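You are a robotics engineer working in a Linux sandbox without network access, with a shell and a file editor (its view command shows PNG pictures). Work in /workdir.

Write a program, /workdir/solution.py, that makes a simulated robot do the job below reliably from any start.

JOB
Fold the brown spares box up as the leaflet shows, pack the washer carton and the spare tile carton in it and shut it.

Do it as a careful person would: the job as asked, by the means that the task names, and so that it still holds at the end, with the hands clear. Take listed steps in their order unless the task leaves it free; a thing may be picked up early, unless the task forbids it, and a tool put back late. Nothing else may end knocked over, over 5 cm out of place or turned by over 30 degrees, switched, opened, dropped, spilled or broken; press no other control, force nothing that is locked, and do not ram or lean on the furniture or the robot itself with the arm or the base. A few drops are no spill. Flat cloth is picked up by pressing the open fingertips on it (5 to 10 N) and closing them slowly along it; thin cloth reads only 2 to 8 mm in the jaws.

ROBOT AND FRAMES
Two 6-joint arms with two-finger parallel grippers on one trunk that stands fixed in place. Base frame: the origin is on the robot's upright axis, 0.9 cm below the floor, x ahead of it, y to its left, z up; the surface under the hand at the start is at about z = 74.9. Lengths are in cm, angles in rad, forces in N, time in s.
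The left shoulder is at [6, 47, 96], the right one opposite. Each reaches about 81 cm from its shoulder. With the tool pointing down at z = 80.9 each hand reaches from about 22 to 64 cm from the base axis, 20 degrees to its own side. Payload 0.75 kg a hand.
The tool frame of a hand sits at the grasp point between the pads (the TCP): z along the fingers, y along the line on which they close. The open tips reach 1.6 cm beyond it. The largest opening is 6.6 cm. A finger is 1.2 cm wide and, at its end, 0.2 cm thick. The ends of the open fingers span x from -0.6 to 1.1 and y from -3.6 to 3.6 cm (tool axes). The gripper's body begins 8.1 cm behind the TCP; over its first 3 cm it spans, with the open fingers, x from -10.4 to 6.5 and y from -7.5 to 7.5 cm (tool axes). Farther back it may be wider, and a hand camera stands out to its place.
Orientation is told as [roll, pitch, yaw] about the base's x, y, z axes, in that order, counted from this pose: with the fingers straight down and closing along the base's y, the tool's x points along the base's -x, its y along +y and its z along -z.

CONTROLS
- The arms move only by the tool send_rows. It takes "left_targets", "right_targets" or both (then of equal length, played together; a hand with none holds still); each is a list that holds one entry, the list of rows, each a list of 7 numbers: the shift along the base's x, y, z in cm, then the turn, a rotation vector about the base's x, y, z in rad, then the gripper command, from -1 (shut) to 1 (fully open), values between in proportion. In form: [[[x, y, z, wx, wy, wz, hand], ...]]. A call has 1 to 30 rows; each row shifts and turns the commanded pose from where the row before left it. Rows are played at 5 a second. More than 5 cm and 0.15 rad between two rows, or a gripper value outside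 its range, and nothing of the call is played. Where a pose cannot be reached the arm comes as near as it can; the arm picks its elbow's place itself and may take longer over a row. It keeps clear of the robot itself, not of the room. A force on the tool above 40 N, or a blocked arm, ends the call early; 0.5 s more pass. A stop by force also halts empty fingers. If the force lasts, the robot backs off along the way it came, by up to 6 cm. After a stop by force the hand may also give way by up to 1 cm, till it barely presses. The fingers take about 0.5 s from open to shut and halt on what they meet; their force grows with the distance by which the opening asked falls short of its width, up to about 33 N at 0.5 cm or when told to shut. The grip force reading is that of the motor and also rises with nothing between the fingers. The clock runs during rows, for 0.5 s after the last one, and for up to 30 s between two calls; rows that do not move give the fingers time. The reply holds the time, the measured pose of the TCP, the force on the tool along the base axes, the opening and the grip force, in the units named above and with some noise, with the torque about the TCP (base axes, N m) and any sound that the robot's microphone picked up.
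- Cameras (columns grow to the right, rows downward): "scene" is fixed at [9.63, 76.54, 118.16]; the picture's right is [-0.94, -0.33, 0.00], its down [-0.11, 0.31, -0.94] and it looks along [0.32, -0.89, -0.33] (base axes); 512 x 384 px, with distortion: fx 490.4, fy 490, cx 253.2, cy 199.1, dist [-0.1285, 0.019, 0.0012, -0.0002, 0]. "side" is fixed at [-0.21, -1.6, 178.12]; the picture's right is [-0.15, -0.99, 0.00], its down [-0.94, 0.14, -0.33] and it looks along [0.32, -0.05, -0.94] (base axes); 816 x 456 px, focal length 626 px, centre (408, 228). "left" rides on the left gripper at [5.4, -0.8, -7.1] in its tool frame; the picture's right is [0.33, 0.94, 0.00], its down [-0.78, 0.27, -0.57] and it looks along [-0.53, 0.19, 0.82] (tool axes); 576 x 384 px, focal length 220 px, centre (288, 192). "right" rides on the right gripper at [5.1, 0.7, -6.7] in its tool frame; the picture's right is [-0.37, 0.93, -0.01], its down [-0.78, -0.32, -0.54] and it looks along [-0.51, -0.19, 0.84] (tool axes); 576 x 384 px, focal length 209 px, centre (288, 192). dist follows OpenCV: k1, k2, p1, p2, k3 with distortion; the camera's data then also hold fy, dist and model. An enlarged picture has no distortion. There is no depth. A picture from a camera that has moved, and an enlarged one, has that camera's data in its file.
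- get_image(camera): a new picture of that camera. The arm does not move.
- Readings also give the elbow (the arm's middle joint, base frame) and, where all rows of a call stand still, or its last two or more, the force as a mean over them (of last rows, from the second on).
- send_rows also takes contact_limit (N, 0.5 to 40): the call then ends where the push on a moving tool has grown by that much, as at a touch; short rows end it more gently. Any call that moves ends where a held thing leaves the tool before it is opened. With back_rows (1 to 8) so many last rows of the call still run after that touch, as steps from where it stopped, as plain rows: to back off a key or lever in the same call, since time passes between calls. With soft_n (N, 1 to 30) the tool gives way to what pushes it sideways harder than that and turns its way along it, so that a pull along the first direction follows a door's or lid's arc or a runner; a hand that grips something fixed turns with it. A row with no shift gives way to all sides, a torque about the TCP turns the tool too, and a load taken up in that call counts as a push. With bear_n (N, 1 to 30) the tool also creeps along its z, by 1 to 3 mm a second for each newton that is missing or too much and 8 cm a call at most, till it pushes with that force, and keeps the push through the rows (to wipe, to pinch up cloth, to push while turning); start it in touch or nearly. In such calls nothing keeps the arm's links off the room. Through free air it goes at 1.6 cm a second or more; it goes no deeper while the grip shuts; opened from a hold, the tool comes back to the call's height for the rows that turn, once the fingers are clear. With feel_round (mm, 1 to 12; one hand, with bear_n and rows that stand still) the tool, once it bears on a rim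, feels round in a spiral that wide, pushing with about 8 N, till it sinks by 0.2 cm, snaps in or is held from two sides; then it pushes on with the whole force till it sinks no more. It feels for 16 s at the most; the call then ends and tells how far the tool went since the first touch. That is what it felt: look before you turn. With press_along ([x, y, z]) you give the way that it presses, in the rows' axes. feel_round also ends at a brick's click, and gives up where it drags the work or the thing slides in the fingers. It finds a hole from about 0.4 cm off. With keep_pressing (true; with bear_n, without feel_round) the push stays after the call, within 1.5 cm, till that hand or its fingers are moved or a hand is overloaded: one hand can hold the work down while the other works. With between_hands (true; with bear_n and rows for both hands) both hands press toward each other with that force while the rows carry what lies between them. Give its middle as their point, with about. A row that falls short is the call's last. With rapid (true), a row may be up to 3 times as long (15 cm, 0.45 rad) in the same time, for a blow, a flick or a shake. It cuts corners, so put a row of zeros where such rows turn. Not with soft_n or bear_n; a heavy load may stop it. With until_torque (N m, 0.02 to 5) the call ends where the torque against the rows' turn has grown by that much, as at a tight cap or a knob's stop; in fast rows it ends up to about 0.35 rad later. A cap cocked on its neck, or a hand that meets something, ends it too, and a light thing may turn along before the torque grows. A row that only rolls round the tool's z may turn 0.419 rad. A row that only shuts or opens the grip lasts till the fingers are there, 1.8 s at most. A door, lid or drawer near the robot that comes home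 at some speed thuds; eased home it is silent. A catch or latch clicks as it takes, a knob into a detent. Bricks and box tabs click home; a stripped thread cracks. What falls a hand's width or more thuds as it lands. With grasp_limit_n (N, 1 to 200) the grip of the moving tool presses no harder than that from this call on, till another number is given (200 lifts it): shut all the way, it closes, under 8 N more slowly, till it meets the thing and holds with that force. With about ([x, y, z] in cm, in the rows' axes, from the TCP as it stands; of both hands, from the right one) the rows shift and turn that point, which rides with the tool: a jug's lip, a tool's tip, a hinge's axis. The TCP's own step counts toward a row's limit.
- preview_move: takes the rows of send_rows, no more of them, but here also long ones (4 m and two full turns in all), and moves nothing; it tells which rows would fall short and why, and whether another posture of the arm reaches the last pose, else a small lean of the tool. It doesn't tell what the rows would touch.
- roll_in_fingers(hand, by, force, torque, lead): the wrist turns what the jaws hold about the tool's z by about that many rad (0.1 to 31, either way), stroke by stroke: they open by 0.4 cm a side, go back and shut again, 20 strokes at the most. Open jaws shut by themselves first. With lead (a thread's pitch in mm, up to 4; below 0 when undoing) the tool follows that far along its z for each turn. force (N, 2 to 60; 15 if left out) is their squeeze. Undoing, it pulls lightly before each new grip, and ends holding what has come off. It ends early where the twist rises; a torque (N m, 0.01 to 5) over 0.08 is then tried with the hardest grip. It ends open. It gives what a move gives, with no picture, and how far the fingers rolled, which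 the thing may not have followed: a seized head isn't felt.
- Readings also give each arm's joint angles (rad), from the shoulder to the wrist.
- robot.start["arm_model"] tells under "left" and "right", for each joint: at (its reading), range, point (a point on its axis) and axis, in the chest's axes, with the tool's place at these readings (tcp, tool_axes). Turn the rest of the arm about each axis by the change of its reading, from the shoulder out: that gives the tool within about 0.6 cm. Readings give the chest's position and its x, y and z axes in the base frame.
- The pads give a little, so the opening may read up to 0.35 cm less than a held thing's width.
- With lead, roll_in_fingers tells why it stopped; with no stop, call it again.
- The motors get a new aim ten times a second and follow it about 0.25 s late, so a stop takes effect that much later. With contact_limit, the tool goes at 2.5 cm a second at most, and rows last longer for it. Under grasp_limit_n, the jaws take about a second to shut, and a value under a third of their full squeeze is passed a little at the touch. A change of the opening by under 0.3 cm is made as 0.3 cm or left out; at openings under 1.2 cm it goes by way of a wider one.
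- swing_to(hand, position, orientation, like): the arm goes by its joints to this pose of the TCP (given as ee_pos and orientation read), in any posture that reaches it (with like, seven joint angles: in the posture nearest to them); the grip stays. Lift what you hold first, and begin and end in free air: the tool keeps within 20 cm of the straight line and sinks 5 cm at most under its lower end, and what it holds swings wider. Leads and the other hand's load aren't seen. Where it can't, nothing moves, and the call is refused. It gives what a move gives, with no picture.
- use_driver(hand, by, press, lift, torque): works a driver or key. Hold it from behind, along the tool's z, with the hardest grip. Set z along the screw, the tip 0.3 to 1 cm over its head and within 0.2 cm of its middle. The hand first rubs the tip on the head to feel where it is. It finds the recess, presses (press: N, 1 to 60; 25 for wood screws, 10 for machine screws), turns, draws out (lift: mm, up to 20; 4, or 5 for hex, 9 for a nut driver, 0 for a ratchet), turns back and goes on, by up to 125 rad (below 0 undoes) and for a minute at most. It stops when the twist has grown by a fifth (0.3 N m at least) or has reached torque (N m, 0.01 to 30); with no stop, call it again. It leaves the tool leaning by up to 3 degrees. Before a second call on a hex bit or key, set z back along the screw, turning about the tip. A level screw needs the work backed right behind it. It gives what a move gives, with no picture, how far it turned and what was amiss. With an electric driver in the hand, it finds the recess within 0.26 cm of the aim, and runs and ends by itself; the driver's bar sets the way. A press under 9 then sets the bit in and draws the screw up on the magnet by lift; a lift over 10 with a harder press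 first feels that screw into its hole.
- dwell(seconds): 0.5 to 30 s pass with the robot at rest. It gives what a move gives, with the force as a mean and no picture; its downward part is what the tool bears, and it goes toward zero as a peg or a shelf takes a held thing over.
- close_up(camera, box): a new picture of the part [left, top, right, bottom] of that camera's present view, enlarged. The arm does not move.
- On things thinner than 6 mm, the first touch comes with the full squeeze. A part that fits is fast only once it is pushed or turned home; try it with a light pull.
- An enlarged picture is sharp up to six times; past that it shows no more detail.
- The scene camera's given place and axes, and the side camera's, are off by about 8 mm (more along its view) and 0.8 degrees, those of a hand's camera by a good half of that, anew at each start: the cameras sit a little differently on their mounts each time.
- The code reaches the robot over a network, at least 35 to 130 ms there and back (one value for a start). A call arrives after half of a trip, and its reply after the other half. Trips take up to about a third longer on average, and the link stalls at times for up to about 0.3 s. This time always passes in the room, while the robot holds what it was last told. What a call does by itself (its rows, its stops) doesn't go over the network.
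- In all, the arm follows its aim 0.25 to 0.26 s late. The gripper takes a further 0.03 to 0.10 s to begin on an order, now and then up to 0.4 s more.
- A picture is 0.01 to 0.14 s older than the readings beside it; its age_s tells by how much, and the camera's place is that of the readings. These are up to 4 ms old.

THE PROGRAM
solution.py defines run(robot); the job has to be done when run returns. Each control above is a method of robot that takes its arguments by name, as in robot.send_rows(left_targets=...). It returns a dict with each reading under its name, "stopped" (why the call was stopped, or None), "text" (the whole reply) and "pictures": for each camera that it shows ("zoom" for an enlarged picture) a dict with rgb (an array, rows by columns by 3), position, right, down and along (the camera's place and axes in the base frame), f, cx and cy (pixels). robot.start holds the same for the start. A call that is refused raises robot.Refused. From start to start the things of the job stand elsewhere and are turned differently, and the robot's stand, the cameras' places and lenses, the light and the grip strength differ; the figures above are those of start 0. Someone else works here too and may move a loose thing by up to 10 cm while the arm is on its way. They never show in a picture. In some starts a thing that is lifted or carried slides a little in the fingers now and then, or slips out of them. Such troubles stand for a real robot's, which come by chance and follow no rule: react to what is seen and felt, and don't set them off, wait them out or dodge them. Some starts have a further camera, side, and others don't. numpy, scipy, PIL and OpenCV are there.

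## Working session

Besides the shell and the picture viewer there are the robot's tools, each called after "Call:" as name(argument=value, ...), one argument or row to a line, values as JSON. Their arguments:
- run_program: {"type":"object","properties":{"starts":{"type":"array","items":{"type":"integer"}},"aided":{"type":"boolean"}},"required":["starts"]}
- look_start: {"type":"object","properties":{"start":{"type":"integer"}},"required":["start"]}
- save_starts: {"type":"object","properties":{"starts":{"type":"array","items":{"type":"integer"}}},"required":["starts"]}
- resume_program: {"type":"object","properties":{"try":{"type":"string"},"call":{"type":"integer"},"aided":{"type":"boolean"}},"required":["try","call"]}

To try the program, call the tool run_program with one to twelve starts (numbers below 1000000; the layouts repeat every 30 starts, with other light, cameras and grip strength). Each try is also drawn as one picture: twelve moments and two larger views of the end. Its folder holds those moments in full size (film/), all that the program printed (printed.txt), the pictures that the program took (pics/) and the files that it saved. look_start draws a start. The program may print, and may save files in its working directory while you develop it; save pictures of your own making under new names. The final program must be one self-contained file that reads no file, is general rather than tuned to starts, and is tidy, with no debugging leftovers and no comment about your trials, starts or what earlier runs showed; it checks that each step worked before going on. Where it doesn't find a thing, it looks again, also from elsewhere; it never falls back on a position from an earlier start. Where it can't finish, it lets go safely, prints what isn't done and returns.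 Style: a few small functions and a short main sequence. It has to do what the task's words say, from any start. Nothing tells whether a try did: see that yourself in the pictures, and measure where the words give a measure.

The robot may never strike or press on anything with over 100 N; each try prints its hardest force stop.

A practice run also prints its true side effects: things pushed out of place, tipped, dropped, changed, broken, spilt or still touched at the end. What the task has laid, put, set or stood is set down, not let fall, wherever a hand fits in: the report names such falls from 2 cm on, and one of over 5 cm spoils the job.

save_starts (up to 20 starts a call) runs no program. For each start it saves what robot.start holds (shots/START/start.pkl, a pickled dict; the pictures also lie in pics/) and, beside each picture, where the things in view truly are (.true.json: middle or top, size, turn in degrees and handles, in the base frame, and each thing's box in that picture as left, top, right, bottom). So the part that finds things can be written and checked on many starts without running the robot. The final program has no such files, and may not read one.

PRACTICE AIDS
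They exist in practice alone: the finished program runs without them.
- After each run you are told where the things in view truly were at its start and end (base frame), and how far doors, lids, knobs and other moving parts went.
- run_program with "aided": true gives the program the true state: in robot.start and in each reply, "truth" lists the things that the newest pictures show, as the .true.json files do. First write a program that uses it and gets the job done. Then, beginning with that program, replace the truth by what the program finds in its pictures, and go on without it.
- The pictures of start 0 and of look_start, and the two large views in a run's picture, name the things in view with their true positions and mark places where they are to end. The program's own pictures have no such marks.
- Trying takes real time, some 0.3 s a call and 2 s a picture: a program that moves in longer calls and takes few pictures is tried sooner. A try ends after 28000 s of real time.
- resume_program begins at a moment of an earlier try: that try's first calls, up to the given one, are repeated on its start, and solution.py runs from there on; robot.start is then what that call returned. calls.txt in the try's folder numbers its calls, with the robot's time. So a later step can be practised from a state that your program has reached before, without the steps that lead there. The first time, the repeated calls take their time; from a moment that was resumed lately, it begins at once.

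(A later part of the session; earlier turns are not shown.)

```bash
cd /workdir && wc -l src/*.py dev/tail.py && cat src/a_base.py src/b_box.py
```

```text
  308 src/a_base.py
   74 src/b_box.py
  375 src/c_see.py
   85 src/d_cartons.py
  156 src/e_sides.py
  119 src/f_front.py
  231 src/g_lid.py
   30 src/z_main.py
  108 dev/tail.py
 1486 total
"""Fold the spares box as its leaflet shows, pack the two cartons in it and shut it.

Lengths are in cm, forces in N, joint angles in rad and all other angles in degrees.
The box frame lies on the bench under the middle of the box's floor: X points to its
right side, Y to its lid and Z up. A fold angle is 0 when flat and 90 when shut.
"""
from collections import namedtuple
from contextlib import suppress
from itertools import chain, cycle, product

import cv2
import numpy as np
from numpy.linalg import inv, norm
from scipy.linalg import block_diag
from scipy.spatial import ConvexHull
from scipy.spatial.transform import Rotation

X, Y, Z = np.eye(3)
ZERO = np.zeros(3)


class Failed(Exception):
    """A step did not come out as it should."""


def tries(count, trouble):
    """Count the attempts at a step, and give up when they run out."""
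    yield from range(count)
    raise Failed(trouble)


# ---------------------------------------------------------------- geometry

def frame(axes=np.eye(3), origin=ZERO):
    pose = np.eye(4)
    pose[:3, :3], pose[:3, 3] = axes, origin
    return pose


def shift(x=0, y=0, z=0):
    return frame(origin=(x, y, z))


def twist(six):
    """The pose given by a shift and a rotation vector."""
    return frame(cv2.Rodrigues(np.array(six[3:], float))[0], six[:3])


def turn(axis, angle, about=ZERO):
    axes = cv2.Rodrigues(axis * np.radians(angle))[0]
    return frame(axes, about - axes @ about)


def apply(pose, points):
    return np.asarray(points, float) @ pose[:3, :3].T + pose[:3, 3]


def difference(a, b):
    """The shift and the rotation vector that lead from pose b to pose a."""
    return np.r_[a[:3, 3] - b[:3, 3], Rotation.from_matrix(a[:3, :3] @ b[:3, :3].T).as_rotvec()]


def unit(vector):
    return vector / (norm(vector, axis=-1, keepdims=True) + 1e-12)


def polar(angle):
    return np.exp(1j * np.radians(angle))


def heading(vector):
    return np.degrees(np.arctan2(vector[1], vector[0]))


def wrap(angle):
    return (angle + 180) % 360 - 180


# ---------------------------------------------------------------- arms

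OPEN = 6.6
JOINTS = [0, 1, 3, 4, 5, 6]
FRICTION = np.array([4.5, 11, 8, 2, 1.5, 5]) * 1e-3    # rad by which a moving joint trails
STIFFNESS = np.array([67, 290, 190, 65, 110, 15])      # N m / rad against a push on the tool
BEARING = np.array([69, 424, 363, 125, 59, 17])        # N m / rad against the arm's own weight
HAND_HULL = [(0, 0, 2), (-11, 0, -10), (7, 0, -8), (0, 8, -8), (0, -8, -8), (0, 0, -23)]

Way = namedtuple("Way", "pose force gap", defaults=(ZERO, None))


def tip(y=0):
    """A point on the line through the fingertips, in tool axes."""
    return np.array([0.25, y, 1.6])


def lean(angle, toward):
    """The fingers' direction when the wrist leans by angle toward a heading."""
    return (turn(Z, toward) @ turn(Y, angle))[:3, :3] @ -Z


def tool(at, along, jaws, y=0):
    """The tool pose that puts tip(y) at a point, with given finger and closing directions."""
    side = unit(np.cross(jaws, along))
    axes = np.c_[side, np.cross(unit(along), side), unit(along)]
    return frame(axes, at - axes @ tip(y))


def blend(a, b, share):
    axes = cv2.Rodrigues(share * difference(b, a)[3:])[0] @ a[:3, :3]
    return frame(axes, (1 - share) * apply(a, tip()) + share * apply(b, tip()) - axes @ tip())


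def camera_pose(picture):
    axes = np.array([picture["right"], picture["down"], picture["along"]]).T
    return frame(Rotation.from_matrix(axes).as_matrix(), picture["position"])


class Arm:
    """One soft arm: its kinematics, its calibration and what it was last told."""

    def __init__(self, name, start):
        model, chest = start["arm_model"][name], np.array(start["chest position"])
        self.name = name
        self.at, self.range, points, axes = (np.array(model[key])[JOINTS] for key in ("at", "range", "point", "axis"))
        self.points, self.axes = points + chest, unit(axes)
        self.tool = frame(Rotation.from_matrix(np.transpose(model["tool_axes"])).as_matrix(), model["tcp"] + chest)
        self.base, self.offset = np.eye(4), np.zeros(6)
        self.take(start)
        self.mount = inv(self.read) @ camera_pose(start["pictures"][name])
        self.gap, self.bench_colour = self.opening, None
        self.rest()

    def take(self, reply):
        """Note the readings of a reply."""
        axes = Rotation.from_euler("xyz", reply[self.name + "_orientation"]).as_matrix() @ np.diag([-1, 1, -1])
        self.read = frame(axes, reply[self.name + "_ee_pos"])
        self.joints = self.inverse(self.read, np.array(reply[self.name + "_joint angles"])[JOINTS], margin=-0.1)[0]
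        self.opening, self.felt = reply[self.name + "_opening"], reply[self.name + "_ft_force"]

    def rest(self):
        """Start afresh from the readings, as the robot does after a stop."""
        self.q, self.aim, self.force = self.joints, self.read, ZERO
        self.lag = self.bend = np.zeros(6)

    def chain(self, q):
        """The tool pose, the Jacobian and a point on each joint's axis."""
        pose, points, axes = np.eye(4), np.zeros((6, 3)), np.zeros((6, 3))
        for i, angle in enumerate(np.degrees(q - self.at)):
            points[i], axes[i] = apply(pose, self.points[i]), pose[:3, :3] @ self.axes[i]
            pose = pose @ turn(self.axes[i], angle, self.points[i])
        pose = pose @ self.tool
        return pose, np.c_[np.cross(axes, pose[:3, 3] - points), axes].T, points

    def inverse(self, pose, q, margin=0.03):
        """The joint angles near q for a pose, and whether they reach it."""
        weight = np.array([1, 1, 1, 20, 20, 20])
        for _ in range(40):
            got, jacobian, _ = self.chain(q)
            error, jacobian = difference(pose, got) * weight, jacobian * weight[:, None]
            if abs(error).max() < 0.002:
                break
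            step = np.linalg.solve(jacobian.T @ jacobian + 0.3 * np.eye(6), jacobian.T @ error)
            q = np.clip(q + step / max(1, abs(step).max() / 0.4), *(self.range + [margin, -margin]).T)
        return q, abs(error).max() < 0.1

    def pose(self, q):
        """Where the tool truly is when the joints read q."""
        return self.base @ self.chain(q + self.offset)[0]

    def solve(self, pose, q):
        q, reached = self.inverse(inv(self.base) @ pose, q + self.offset)
        return q - self.offset, reached

    def posture(self, pose):
        """Joint angles for a true pose, with the elbow up and the wrist bent down, or None."""
        shoulder, elbow, wrist = self.points[[1, 2, 4]]
        if norm(apply(pose @ inv(self.tool), wrist) - shoulder) > norm(elbow - shoulder) + norm(wrist - elbow):
            return None
        for forearm, roll in product((0, 1.5, -1.5), (0, 2, -2)):
            q, reached = self.solve(pose, np.array([0, 0.4, 1.8, forearm, 0.8, roll]))
            if reached and q[2] > 0.3 and q[4] > 0:
                return q
        return None

    def row(self, q, force, gap):
        """The row that brings the joints to q in spite of sag, friction and the force to be exerted."""
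        pose, jacobian, points = self.chain(q)
        weight = sum(mass * np.cross(jacobian[3:].T, at - points)[:, 2] * (np.arange(6) < borne_by)
                     for at, borne_by, mass in ((points[2], 2, 0.82), (points[4], 3, 0.8), (pose[:3, 3], 6, 0.38)))
        bend = jacobian[:3].T @ force / 100 / STIFFNESS
        self.lag = np.clip(self.lag + 4 * (q - self.q) + bend - self.bend, -FRICTION, FRICTION)
        aim = shift(z=0.23) @ self.chain(q + 0.098 * weight / BEARING + self.lag + bend)[0]
        row = [*difference(aim, self.aim), np.clip(2 * gap / OPEN - 1, -1, 1)]
        self.q, self.aim, self.force, self.bend, self.gap = q, aim, force, bend, gap
        return [float(value) for value in row]


class Rig:
    """Both arms. Poses and forces are given in self.frame."""

    def __init__(self, robot):
        self.robot = robot
        self.arms = self.left, self.right = Arm("left", robot.start), Arm("right", robot.start)
        self.frame = np.eye(4)
        self.heard = ""

    def call(self, control, **arguments):
        reply = getattr(self.robot, control)(**arguments)
        self.heard += reply.get("heard") or ""
        if "left_ee_pos" in reply:
            for arm in self.arms:
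                arm.take(reply)
        return reply

    def wait(self, seconds):
        self.call("dwell", seconds=seconds)

    def now(self, arm):
        return inv(self.frame) @ arm.pose(arm.joints)

    def told(self, arm):
        return Way(inv(self.frame) @ arm.pose(arm.q), self.frame[:3, :3].T @ arm.force, arm.gap)

    def play(self, tracks, **options):
        """Play {arm: [(joints, force, gap), ...]}, one entry a row."""
        done, count = 0, len(next(iter(tracks.values())))
        while done < count:
            rows = {arm.name + "_targets": [[arm.row(*entry) for entry in track[done:done + 30]]]
                    for arm, track in tracks.items()}
            stop = self.call("send_rows", **rows, **options)["stopped"]
            if not stop:
                done += 30
            elif "held thing" in stop:
                done += int(stop.split("row ")[1].split()[0]) - 1
                for arm in self.arms:
                    arm.aim = arm.read
            else:
                for arm in self.arms:
                    arm.rest()
                raise Failed(stop)

    def move(self, paths, step=1.5, pause=1, **options):
        """Move along {arm: ways or poses} in straight lines, the arms keeping pace with each other."""
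        paths = {arm: path if isinstance(path, list) else [path] for arm, path in paths.items()}
        last = {arm: self.told(arm) for arm in paths}
        tracks = {arm: [(arm.q,)] for arm in paths}
        for leg in range(max(map(len, paths.values()))):
            legs, rows = {}, 1
            for arm, path in paths.items():
                a, b = last[arm], path[min(leg, len(path) - 1)]
                b = b if isinstance(b, Way) else Way(b)
                last[arm] = b = b._replace(gap=a.gap if b.gap is None else b.gap)
                legs[arm], change = (a, b), difference(b.pose, a.pose)
                rows = max(rows, 1 + int(max(norm(change[:3]) / step, norm(change[3:]) / 0.09, norm(b.force - a.force) / 5)))
            for (arm, (a, b)), share in product(legs.items(), np.arange(1, rows + 1) / rows):
                q = arm.solve(self.frame @ blend(a.pose, b.pose, share), tracks[arm][-1][0])[0]
                force = self.frame[:3, :3] @ (a.force + share * (b.force - a.force))
                tracks[arm].append((q, force, a.gap + share * (b.gap - a.gap)))
        self.play({arm: track[1:] + track[-1:] * pause for arm, track in tracks.items()}, **options)

    def bear(self, arm, ways, force, step=1.5, **options):
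        """Go along ways while the fingers bear down with about that force, as it is felt."""
        for way in ways:
            down = np.clip(0.5 * (force - arm.felt[2]) - arm.force[2], 0, 1.5 * force)
            self.move({arm: way._replace(force=-down * Z)}, step, pause=0, **options)

    def jaws(self, arm, gap, limit=200):
        self.move({arm: self.told(arm)._replace(gap=gap)}, pause=2 if limit == 200 else 5, grasp_limit_n=limit)

    def grasp(self, arm, name, limit=200):
        self.jaws(arm, 0, limit)
        if not 0.08 < arm.opening < 1.3:
            raise Failed(f"the {name} is not in the hand")

    def swing(self, arm, pose, gap=None):
        """Go through free air: the fingertips in a straight line, the wrist by its joints."""
        goal = arm.posture(self.frame @ pose)
        if goal is None:
            raise Failed(f"out of the {arm.name} hand's reach")
        a, b = (apply(arm.chain(q)[0], tip()) for q in (arm.q, goal))
        rows = 2 + int(max(abs(goal - arm.q) @ [1.5, 1.5, 1.5, 1, 1, 1] / 0.12, norm(b - a) / 3))
        track = []
        for share in np.r_[np.arange(1, rows), rows - 0.3, rows, rows] / rows:
            q = arm.q + share * (goal - arm.q)
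            for _ in range(4):
                got, jacobian, _ = arm.chain(q)
                slope, error = jacobian[:3, :3], a + share * (b - a) - apply(got, tip())
                q[:3] += np.linalg.solve(slope.T @ slope + 20 * np.eye(3), slope.T @ error)
            track.append((q, ZERO, arm.gap if gap is None else gap))
        self.play({arm: track}, **({} if gap is None else {"grasp_limit_n": 200}))
        error = difference(arm.read, arm.chain(goal)[0])
        if norm(error[:3]) > 0.4:
            error[3:] *= norm(error[3:]) > 0.025
            arm.aim = frame(twist(error)[:3, :3] @ arm.aim[:3, :3], arm.aim[:3, 3] + error[:3])
            self.catch_up(arm)

    def catch_up(self, arm):
        """Lead an arm that has fallen short on to the posture it was told."""
        goal, arm.q = arm.q, arm.joints
        rows = 2 + int(abs(goal - arm.q).sum() / 0.05)
        self.play({arm: [(q, ZERO, arm.gap) for q in np.linspace(arm.q, goal, rows)]})

    def let_go(self, arm, gap):
        """Take the strain out of the arm, open the jaws and draw the fingers back."""
        here = self.now(arm)
        self.move({arm: here})
        self.jaws(arm, gap)
        self.move({arm: shift(z=2) @ here @ shift(z=-5)})


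# ---------------------------------------------------------------- the blank

CARD = 0.3


def mirrored(outline):
    return [(-x, y) for x, y in outline[::-1]]


class Panel:
    """A slab of card. Its outline runs anticlockwise from one end of its crease to the other."""

    def __init__(self, parent, outline):
        self.parent = parent
        self.corners = np.c_[outline, np.full(len(outline), CARD / 2)]
        self.hinge, self.axis = self.corners[0], unit(self.corners[0] - self.corners[-1])
        hull = ConvexHull(np.r_[self.corners - CARD / 2 * Z, self.corners + CARD / 2 * Z])
        self.faces = np.unique(hull.equations.round(4), axis=0)
        self.edges = np.array([(point + up * CARD / 2, unit(b - a), np.cross(unit(b - a), Z) + up)
                               for a, b in zip(self.corners, np.roll(self.corners, -1, 0))
                               for point in np.linspace(a, b, int(norm(b - a) / 0.4))[1:-1] for up in (Z, -Z)])


def cut_blank():
    middle = [("base", None, [(7.65, -6.65), (7.65, 6.65)]),
              ("front wall", "base", [(-7.65, -6.65), (-7.8, -7.2), (-7.8, -11.17)]),
              ("wall top", "front wall", [(-7.4, -11.17), (-7.4, -11.84)]),
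              ("inner wall", "wall top", [(-7.4, -11.84), (-7.08, -16.12), (-5.95, -16.12), (-5.78, -16.42),
                                          (-2.62, -16.42), (-2.45, -16.12)]),
              ("back wall", "base", [(7.65, 6.65), (7.65, 11.15)]),
              ("lid", "back wall", [(7.27, 11.15), (7.27, 23.5)]),
              ("flap", "lid", [(6.71, 23.5), (5.57, 27.2)])]
    paired = [("{} side", "base", [(7.65, -6.35), (12.15, -6.35), (12.15, 6.35), (7.65, 6.35)]),
              ("{} front ear", "{} side", [(7.97, -6.35), (7.97, -12.15), (10.95, -12.15), (11.95, -10.13), (11.95, -6.35)]),
              ("{} back ear", "{} side", [(11.95, 6.35), (11.95, 9.6), (10.94, 11.6), (7.97, 11.6), (7.97, 6.35)]),
              ("{} wing", "lid", [(7.25, 11.85), (7.95, 11.97), (8.75, 12.48), (9.85, 13.87), (10.9, 15.98),
                                  (10.9, 21.45), (7.25, 22.85)])]
    panels = {name: Panel(parent, half + mirrored(half)) for name, parent, half in middle}
    for name, parent, right in paired:
        for side, outline in (("right", right), ("left", mirrored(right))):
            panels[name.format(side)] = Panel(parent.format(side), outline)
    return panels


PANELS = cut_blank()


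def folded(folds):
    """For each panel, the pose that takes it from the flat blank to its place."""
    poses = {None: np.eye(4)}
    for name, panel in PANELS.items():
        poses[name] = poses[panel.parent] @ turn(panel.axis, folds.get(name, 0), panel.hinge)
    del poses[None]
    return poses


def hangs_on(name, crease):
    return name == crease or name is not None and hangs_on(PANELS[name].parent, crease)


def cast(eye, rays, poses):
    """For each ray, a number for the first face that it meets (0 for none) and how far off that is."""
    faces, depth = np.zeros(len(rays), int), np.full(len(rays), np.inf)
    for name, pose in poses.items():
        planes = PANELS[name].faces @ inv(pose)
        slope = planes[:, :3] @ rays.T + 1e-12
        along = -(planes @ [*eye, 1])[:, None] / slope
        entry, leave = np.where(slope < 0, along, 0), np.where(slope > 0, along, np.inf)
        hit = entry.max(0) < np.minimum(leave.min(0), depth)
        faces[hit], depth[hit] = 1 + 16 * list(PANELS).index(name) + entry[:, hit].argmax(0), entry[:, hit].max(0)
    return faces, depth
```

```bash
cd /workdir && cat src/c_see.py
```

```text
# ---------------------------------------------------------------- seeing

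BENCH_HEIGHT = 74.2
WORKPLACE = shift(35.5, 1) @ turn(Z, 180)
TRUNK = 16
CELL = 0.3
MAP = np.dstack(np.meshgrid(np.arange(8, 82, CELL), np.arange(-62, 48, CELL), 0, indexing="ij"))
FINGER = np.array([(x, y, z) for xs, ys, z in (((-0.4, 0.9), (-0.1, 0.3), 1.75), ((-1, 3.2), (0, 3.2), -6.9))
                   for x in xs for y in ys])
CARTON = np.array([(3.65, 2.25, 0), (-3.65, 2.25, 0), (-3.65, -2.25, 0), (3.65, -2.25, 0)])
VIEW_NOISE = np.repeat([0.04, 0.002], 3)

# distance, tilt, its direction and the hand's roll
LEANING_STANCES = [(12, 30, 70, 140), (14, 30, -80, 90), (9, 0, 0, 60), (16, 22, 0, 10), (12, 20, 180, -30),
                   (10, 32, 90, -70), (12, 30, -70, -140)]

Fit = namedtuple("Fit", "change doubt good bad strain")


def ramp(values, low, high):
    return np.clip((values - low) / (high - low), 0, 1)


class View:
    """A picture from a hand's camera, with layers that run from -1 (no) to 1 (yes) and are 0 on the fingers."""

    def __init__(self, arm, picture):
        self.arm, self.joints = arm, arm.joints
        self.focus, self.centre = picture["f"], np.array([picture["cx"], picture["cy"]]) - 0.5
        self.rgb = cv2.GaussianBlur(picture["rgb"].astype(np.float32), (0, 0), 0.8)
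        self.shown = np.ones(self.rgb.shape[:2], np.float32)
        for side in (1, -1):
            finger = apply(inv(arm.mount), (FINGER + arm.opening / 2 * Y) * [1, side, 1])
            cv2.fillConvexPoly(self.shown, cv2.convexHull(np.int32(self.pixels(finger))), 0)
        colour = np.log(self.rgb + 4)
        if arm.bench_colour is None:
            lit = colour[self.rgb[..., 1] * self.shown > 40]
            redness = lit[:, 0] - lit[:, 1]
            arm.bench_colour = np.median(lit[abs(redness - np.percentile(redness, 12)) < 0.08], axis=0)
        self.colour = colour - arm.bench_colour
        red, green, blue = cv2.split(self.colour)
        bench, card, lit = ramp(red - green, 0.16, 0.08), ramp(red - green, 0.2, 0.27), ramp(green, -1.4, -1.1)
        white = ramp(blue, 0.25, 0.4) * ramp(red - green, 0.03, 0.08) * ramp(blue - red, -0.36, -0.28)
        self.card = (card - bench) * (1 - white) * lit * self.shown
        self.white = (1.2 * white - 0.2 - 0.8 * bench * (1 - white)) * self.shown
        self.green = (2 * ramp(green - 0.7 * red - 0.3 * blue, 0.06, 0.13) * bench * lit - 1) * self.shown

    def camera(self):
        return self.arm.pose(self.joints) @ self.arm.mount

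    def pixels(self, points):
        return points[..., :2] / np.maximum(points[..., 2:], 0.1) * self.focus + self.centre

    def rays(self, pixels):
        return np.c_[(pixels - self.centre) / self.focus, np.ones(len(pixels))]


def sample(image, pixels):
    return cv2.remap(image, np.float32(pixels), None, cv2.INTER_LINEAR)


class Outline:
    """The points of the box's edges that a view should show against the bench."""

    def __init__(self, view, seen, folds):
        self.view, self.seen, self.poses = view, seen, folded(folds)
        names = np.concatenate([[name] * len(panel.edges) for name, panel in PANELS.items()])
        edges = np.concatenate([PANELS[name].edges @ pose[:3, :3].T + [pose[:3, 3], ZERO, ZERO]
                                for name, pose in self.poses.items()])
        eye = inv(seen)[:3, 3]
        for step in (0.002, 0.2):
            free = cast(eye, edges[:, 0] + step * edges[:, 2] - eye, self.poses)[0] == 0
            names, edges = names[free], edges[free]
        self.names, self.points = names, edges[:, 0]
        self.at = view.pixels(apply(seen, self.points))
        across = unit(self.drift(edges[:, 1])) @ [[0, -1], [1, 0]]
        self.across = across * np.sign((self.drift(edges[:, 2]) * across).sum(1))[:, None]

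    def drift(self, direction):
        """The pixels by which the points move for each cm in a direction."""
        return (self.view.pixels(apply(self.seen, self.points + 0.01 * direction)) - self.at) / 0.01

    def slopes(self):
        """How the points move outward with the box's pose and with each fold."""
        by_shift = np.transpose([(self.drift(axis) * self.across).sum(1) for axis in (X, Y, Z)])
        by_fold = []
        for crease, panel in PANELS.items():
            pose, moved = self.poses[crease], np.isin(self.names, [name for name in PANELS if hangs_on(name, crease)])
            swing = np.cross(pose[:3, :3] @ panel.axis, self.points - apply(pose, panel.hinge))
            by_fold.append(np.radians((swing * by_shift).sum(1)) * moved)
        return np.c_[by_shift, np.cross(self.points, by_shift)], np.transpose(by_fold)

    def profile(self, image, steps):
        return sample(image, self.at[:, None] + self.across[:, None] * np.array(steps)[:, None])

    def error(self, reach):
        """How many pixels outside each point card gives way to bench, and whether it does."""
        steps = np.arange(-reach - 3, reach + 3.1, 0.5)
        card, fall = self.profile(self.view.card, steps), -np.diff(self.profile(self.view.rgb, steps) @ [1, -0.7, 0])
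        windows = np.lib.stride_tricks.sliding_window_view(fall, 12, axis=1)
        strength = windows[..., 4:8].sum(2) * (card[:, :-12] > 0.5) * (card[:, 12:] < -0.5)
        best = strength.argmax(1)
        weight = np.maximum(windows[np.arange(len(best)), best], 0) ** 2 + 1e-9
        return steps[best] + 0.25 + 0.5 * weight @ np.arange(12) / weight.sum(1), strength.max(1) > 4

    def verdict(self):
        """How many points the picture bears out, and how many it belies."""
        inside, outside = self.profile(self.view.card, [-3, 3]).T
        return np.array([((inside > 0.5) & (outside < -0.5)).sum(), ((inside < -0.5) | (outside > 0.5)).sum()])


def unevenness(faces, values):
    count = np.bincount(faces)
    mean = np.bincount(faces, values) / (count + 1e-9)
    return count @ np.log((np.bincount(faces, (values - mean[faces]) ** 2) + 0.1) / (count + 1) + 0.003)


class Box:
    """What is believed about the box and the arms' calibration, with its covariance.

    The unknowns are small changes: to the box's pose, to each fold, and for each
    arm to its base, its joint readings and its camera's mount.
    """

    def __init__(self, arms):
        self.pose, self.folds = shift(z=BENCH_HEIGHT), dict.fromkeys(PANELS, 0.0)
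        first = 6 + len(PANELS)
        self.parts = {arm: slice(first + 18 * i, first + 18 * i + 18) for i, arm in enumerate(arms)}
        arm = np.repeat([0.3, 0.002, 0.01, 0.04, 0.4, 0.8, 0.01], [3, 3, 3, 3, 2, 1, 3])
        self.doubt = np.diag(np.r_[0, 0, 1, 0, 0, 0, np.zeros(len(PANELS)), arm, arm] ** 2)

    def unsure(self, index, spread):
        self.doubt[index], self.doubt[:, index] = 0, 0
        self.doubt[index, index] = np.square(spread)

    def expect(self, name, angle, spread=15):
        self.folds[name] = angle
        self.unsure(6 + list(PANELS).index(name), spread)

    def doubtful(self):
        return [name for name, variance in zip(PANELS, np.diag(self.doubt)[6:]) if variance > 40]

    def seen(self, view, change):
        """The box's pose in the axes of a view's camera."""
        arm = view.arm
        base, offset, mount = change[self.parts[arm]].reshape(3, 6)
        camera = arm.base @ twist(base) @ arm.chain(view.joints + arm.offset + offset)[0] @ arm.mount @ twist(mount)
        return inv(camera) @ self.pose @ twist(change[:6])

    def slopes(self, view, change):
        """How the box seems to move, in its own axes, with each unknown."""
        back = inv(self.seen(view, change))
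        return np.transpose([difference(back @ self.seen(view, change + step), np.eye(4)) * 1e4
                             for step in 1e-4 * np.eye(len(change))])

    def bent(self, change):
        return {name: angle + more for (name, angle), more in zip(self.folds.items(), change[6:])}

    def fit(self, views, reach):
        """Lay the outline on the views. Gives the change, the doubt that is left and the pictures' verdict."""
        count = len(self.doubt)
        prior = block_diag(self.doubt, *[np.diag(VIEW_NOISE ** 2)] * len(views))
        change = np.zeros(len(prior))
        slopes = [self.slopes(view, change[:count]) for view in views]
        for reach in np.geomspace(reach, 1.5, 9):
            rows, errors, verdict = [], [], 0
            for i, view in enumerate(views):
                own = slice(count + 6 * i, count + 6 * i + 6)
                outline = Outline(view, self.seen(view, change) @ twist(change[own]), self.bent(change))
                error, sure = outline.error(reach)
                by_pose, by_fold = outline.slopes()
                row = np.zeros((len(error), len(change)))
                row[:, :count], row[:, own], row[:, 6:6 + len(PANELS)] = by_pose @ slopes[i], by_pose, by_fold
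                weight = sure / np.hypot(1, 3 * error / reach) / (0.7 + reach / 4)
                rows.append(row * weight[:, None])
                errors.append((error + row @ change) * weight)
                verdict += outline.verdict()
            rows, errors = np.vstack(rows), np.concatenate(errors)
            doubt = np.linalg.solve(np.eye(len(prior)) + prior @ rows.T @ rows, prior)
            change = doubt @ rows.T @ errors
        strain = (rows @ change) @ (errors - rows @ change)
        return Fit(change[:count], doubt[:count, :count], *verdict, strain / len(views))

    def adopt(self, fit):
        self.pose, self.folds, self.doubt = self.pose @ twist(fit.change[:6]), self.bent(fit.change), fit.doubt
        for arm, part in self.parts.items():
            base, offset, mount = fit.change[part].reshape(3, 6)
            arm.base, arm.offset, arm.mount = arm.base @ twist(base), arm.offset + offset, arm.mount @ twist(mount)

    def scan(self, views, name, angles):
        """Set a fold to the angle at which each face of the box covers an evenly coloured part of the views."""
        trials = [{other: pose for other, pose in folded({**self.folds, name: angle}).items() if hangs_on(other, name)}
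                  for angle in angles]
        swept = np.vstack([apply(pose, PANELS[other].corners) for poses in trials for other, pose in poses.items()])
        costs = np.zeros(len(angles))
        for view in views:
            camera, region = inv(self.pose) @ view.camera(), np.zeros_like(view.shown)
            cv2.fillConvexPoly(region, cv2.convexHull(np.int32(view.pixels(apply(inv(camera), swept)))), 1)
            rows, columns = 2 * np.argwhere((cv2.blur(region, (9, 9)) * view.shown)[::2, ::2]).T
            eye, rays = camera[:3, 3], view.rays(np.c_[columns, rows]) @ camera[:3, :3].T
            shade, card = view.colour[rows, columns, 0], view.card[rows, columns]
            behind, far = cast(eye, rays, {other: pose for other, pose in folded(self.folds).items() if other not in trials[0]})
            for i, poses in enumerate(trials):
                faces, depth = cast(eye, rays, poses)
                faces = np.where(depth < far, faces, behind)
                costs[i] += unevenness(faces, shade) + unevenness(faces, card / 8) - 2 * np.minimum(card, 0) @ (faces > 0)
        if np.ptp(costs) > 100:
            self.expect(name, angles[costs.argmin()], 2)

    def shape(self):
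        return [apply(pose, PANELS[name].corners) for name, pose in folded(self.folds).items()]

    def study(self, views, reach=24):
        """Bring the belief in line with the views, and tell whether they bear it out."""
        self.unsure([0, 1, 5], [2, 2, 0.1])
        for name in self.doubtful() * 2:
            self.pose = self.pose @ twist(self.fit(views, reach).change[:6] * [1, 1, 0, 0, 0, 1])
            self.scan(views, name, np.arange(0, 118, 3))
            self.scan(views, name, self.folds[name] + np.linspace(-2, 2, 9))
        fit = self.fit(views, reach)
        if sound(fit):
            self.adopt(fit)
        return sound(fit)

    def find(self, views):
        """Search the whole bench for the box, either way round."""
        matches, fits = match(mosaic(views, "card", self.pose[2, 3]), self.shape(), 2.5), []
        for _ in range(2):
            self.pose = shift(z=self.pose[2, 3]) @ matches[0][1]
            self.unsure([0, 1, 5], [2, 2, 0.1])
            fits.append((self.pose, self.fit(views, 36)))
            matches = [(score, pose) for score, pose in matches if pose[:3, 0] @ self.pose[:3, 0] < 0]
        self.pose = max(fits, key=lambda entry: entry[1].good - entry[1].bad)[0]
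        return self.study(views, 36)


def mosaic(views, layer, height):
    """A map of the bench from above: the mean of a layer over the views that show each place."""
    total, count = 0, 1e-3
    for view in views:
        pixels = view.pixels(apply(inv(view.camera()), MAP + height * Z))
        total, count = total + sample(getattr(view, layer), pixels), count + sample(view.shown, pixels)
    return total / count


def cell(points):
    """The column and row of the map for points on the bench."""
    return (points[..., 1::-1] - MAP[0, 0, 1::-1]) / CELL


def footprint(shape, size):
    mask = np.zeros((2 * size + 1, 2 * size + 1), np.float32)
    for corners in shape:
        cv2.fillPoly(mask, [np.int32(np.round(corners[:, 1::-1] / CELL)) + size], 1)
    return mask


def match(evidence, shape, rim):
    """(score, pose) for each turn of a shape, the best first, where the map shows it and not its rim."""
    matches, size = [], int((norm(np.vstack(shape), axis=1).max() + rim) / CELL) + 1
    disc = cv2.getStructuringElement(cv2.MORPH_ELLIPSE, (2 * int(rim / CELL) + 1,) * 2)
    evidence = cv2.GaussianBlur(evidence, (0, 0), 1.3)
    for yaw in range(0, 360, 4):
        inside = footprint([apply(turn(Z, yaw), corners) for corners in shape], size)
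        around = cv2.dilate(inside, disc) - inside
        scores = cv2.filter2D(evidence, -1, inside - around, borderType=cv2.BORDER_CONSTANT) / (inside + around).sum()
        matches.append((scores.max(), shift(*MAP.reshape(-1, 3)[scores.argmax()]) @ turn(Z, yaw)))
    return sorted(matches, key=lambda entry: -entry[0])


def sound(fit):
    return fit.good > max(25, 2 * fit.bad) and fit.strain < 40


class Worker(Rig):
    """The arms together with what their cameras have seen."""

    def __init__(self, robot):
        super().__init__(robot)
        self.box = Box(self.arms)
        self.surveys = {arm: [] for arm in self.arms}

    def bench(self):
        return shift(z=self.box.pose[2, 3])

    def reaches(self, arm, pose):
        pose = self.frame @ pose
        return apply(pose, HAND_HULL[:-1])[:, 0].min() > TRUNK and arm.posture(pose) is not None

    def other(self, arm):
        return self.left if arm is self.right else self.right

    def either_way(self, arm, poses):
        """No turn or a half turn of the hand, whichever reaches the poses with the straighter wrist, or None."""
        flips = [flip for flip in (np.eye(4), turn(Z, 180, tip())) if all(self.reaches(arm, pose @ flip) for pose in poses)]
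        return min(flips, key=lambda flip: abs(arm.posture(self.frame @ poses[0] @ flip)[5]), default=None)

    def retire(self, *arms):
        for arm in arms:
            rest = tool([30, 38 if arm is self.left else -38, 24], -Z, Y)
            if norm(difference(self.bench() @ rest, arm.pose(arm.q))) > 3:
                self.swing(arm, inv(self.frame) @ self.bench() @ rest, OPEN)

    def view(self, arm):
        return View(arm, self.call("get_image", camera=arm.name)["pictures"][arm.name])

    def views(self, arm, spot, stances):
        """Pictures of a spot on the bench, each from as near to its stance as the hand can safely get."""
        for distance, tilt, toward, roll in stances:
            self.retire(self.other(arm))
            self.frame = self.bench()
            for x, y in sorted(product(range(24, 48, 2), range(-34, 35, 2)), key=lambda place: norm(np.subtract(place, spot[:2]))):
                pose = shift(x, y) @ turn(Z, heading(arm.points[0] - [x, y, 0]) + toward) @ turn(Y, tilt) \
                    @ turn(Z, roll - toward) @ shift(x=2.5, z=distance) @ turn(X, 180)
                ahead, _, up = apply(pose, HAND_HULL).T
                if all(ahead < 46 + 0.6 * up) and all((ahead > TRUNK + 3) | (up > 26)) and self.reaches(arm, pose):
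                    self.swing(arm, pose, OPEN)
                    yield self.view(arm)
                    break

    def overhead(self, arm, spot, height):
        rolls = (115, 0, -115) if arm.q[5] < 0 else (-115, 0, 115)
        return list(self.views(arm, spot, [(height, 0, 0, roll) for roll in rolls]))

    def survey(self, arm):
        self.surveys[arm] = self.overhead(arm, (37, 8 if arm is self.left else -20), 20)
        return self.surveys[arm]

    def find_box(self):
        for arm in (self.right, self.left, self.right):
            if self.box.find(self.survey(arm)):
                return
        raise Failed("the box is not to be seen")

    def calibrate(self, arm, first=()):
        """Look at the blank from many sides, to learn where the hand truly is."""
        for view in chain(first, self.views(arm, self.box.pose[:3, 3], LEANING_STANCES)):
            fit = self.box.fit([view], 30)
            if sound(fit):
                self.box.adopt(fit)
            elif fit.good + fit.bad > 80:
                self.find_box()

    def look(self, arm, at=ZERO):
        """See afresh where the box is and how it is folded."""
        for _ in tries(3, "the box does not look as it should"):
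            height = max(12, np.vstack(self.box.shape())[:, 2].max() + 6)
            if self.box.study(self.overhead(arm, apply(self.box.pose, at), height)):
                break
            self.find_box()
        self.frame = self.box.pose

    def release(self):
        """Set down what is held and take both hands off the work."""
        self.frame = self.bench()
        for arm in self.arms:
            height = apply(self.now(arm), tip())[2]
            with suppress(Failed):
                if arm.opening > arm.gap + 2:
                    self.move({arm: shift(z=0.6 - height) @ self.now(arm)}, 0.5, contact_limit=8)
            with suppress(Failed):
                if height < 19:
                    self.let_go(arm, min(OPEN, arm.opening + 2))
        if self.box.folds["back wall"] > 25:
            for name in ("back wall", "lid"):
                self.box.expect(name, 0.7 * self.box.folds[name])


def get_bearings(rig):
    rig.retire(*rig.arms)
    rig.find_box()
    rig.calibrate(rig.right)
    rig.calibrate(rig.left, rig.survey(rig.left))
```

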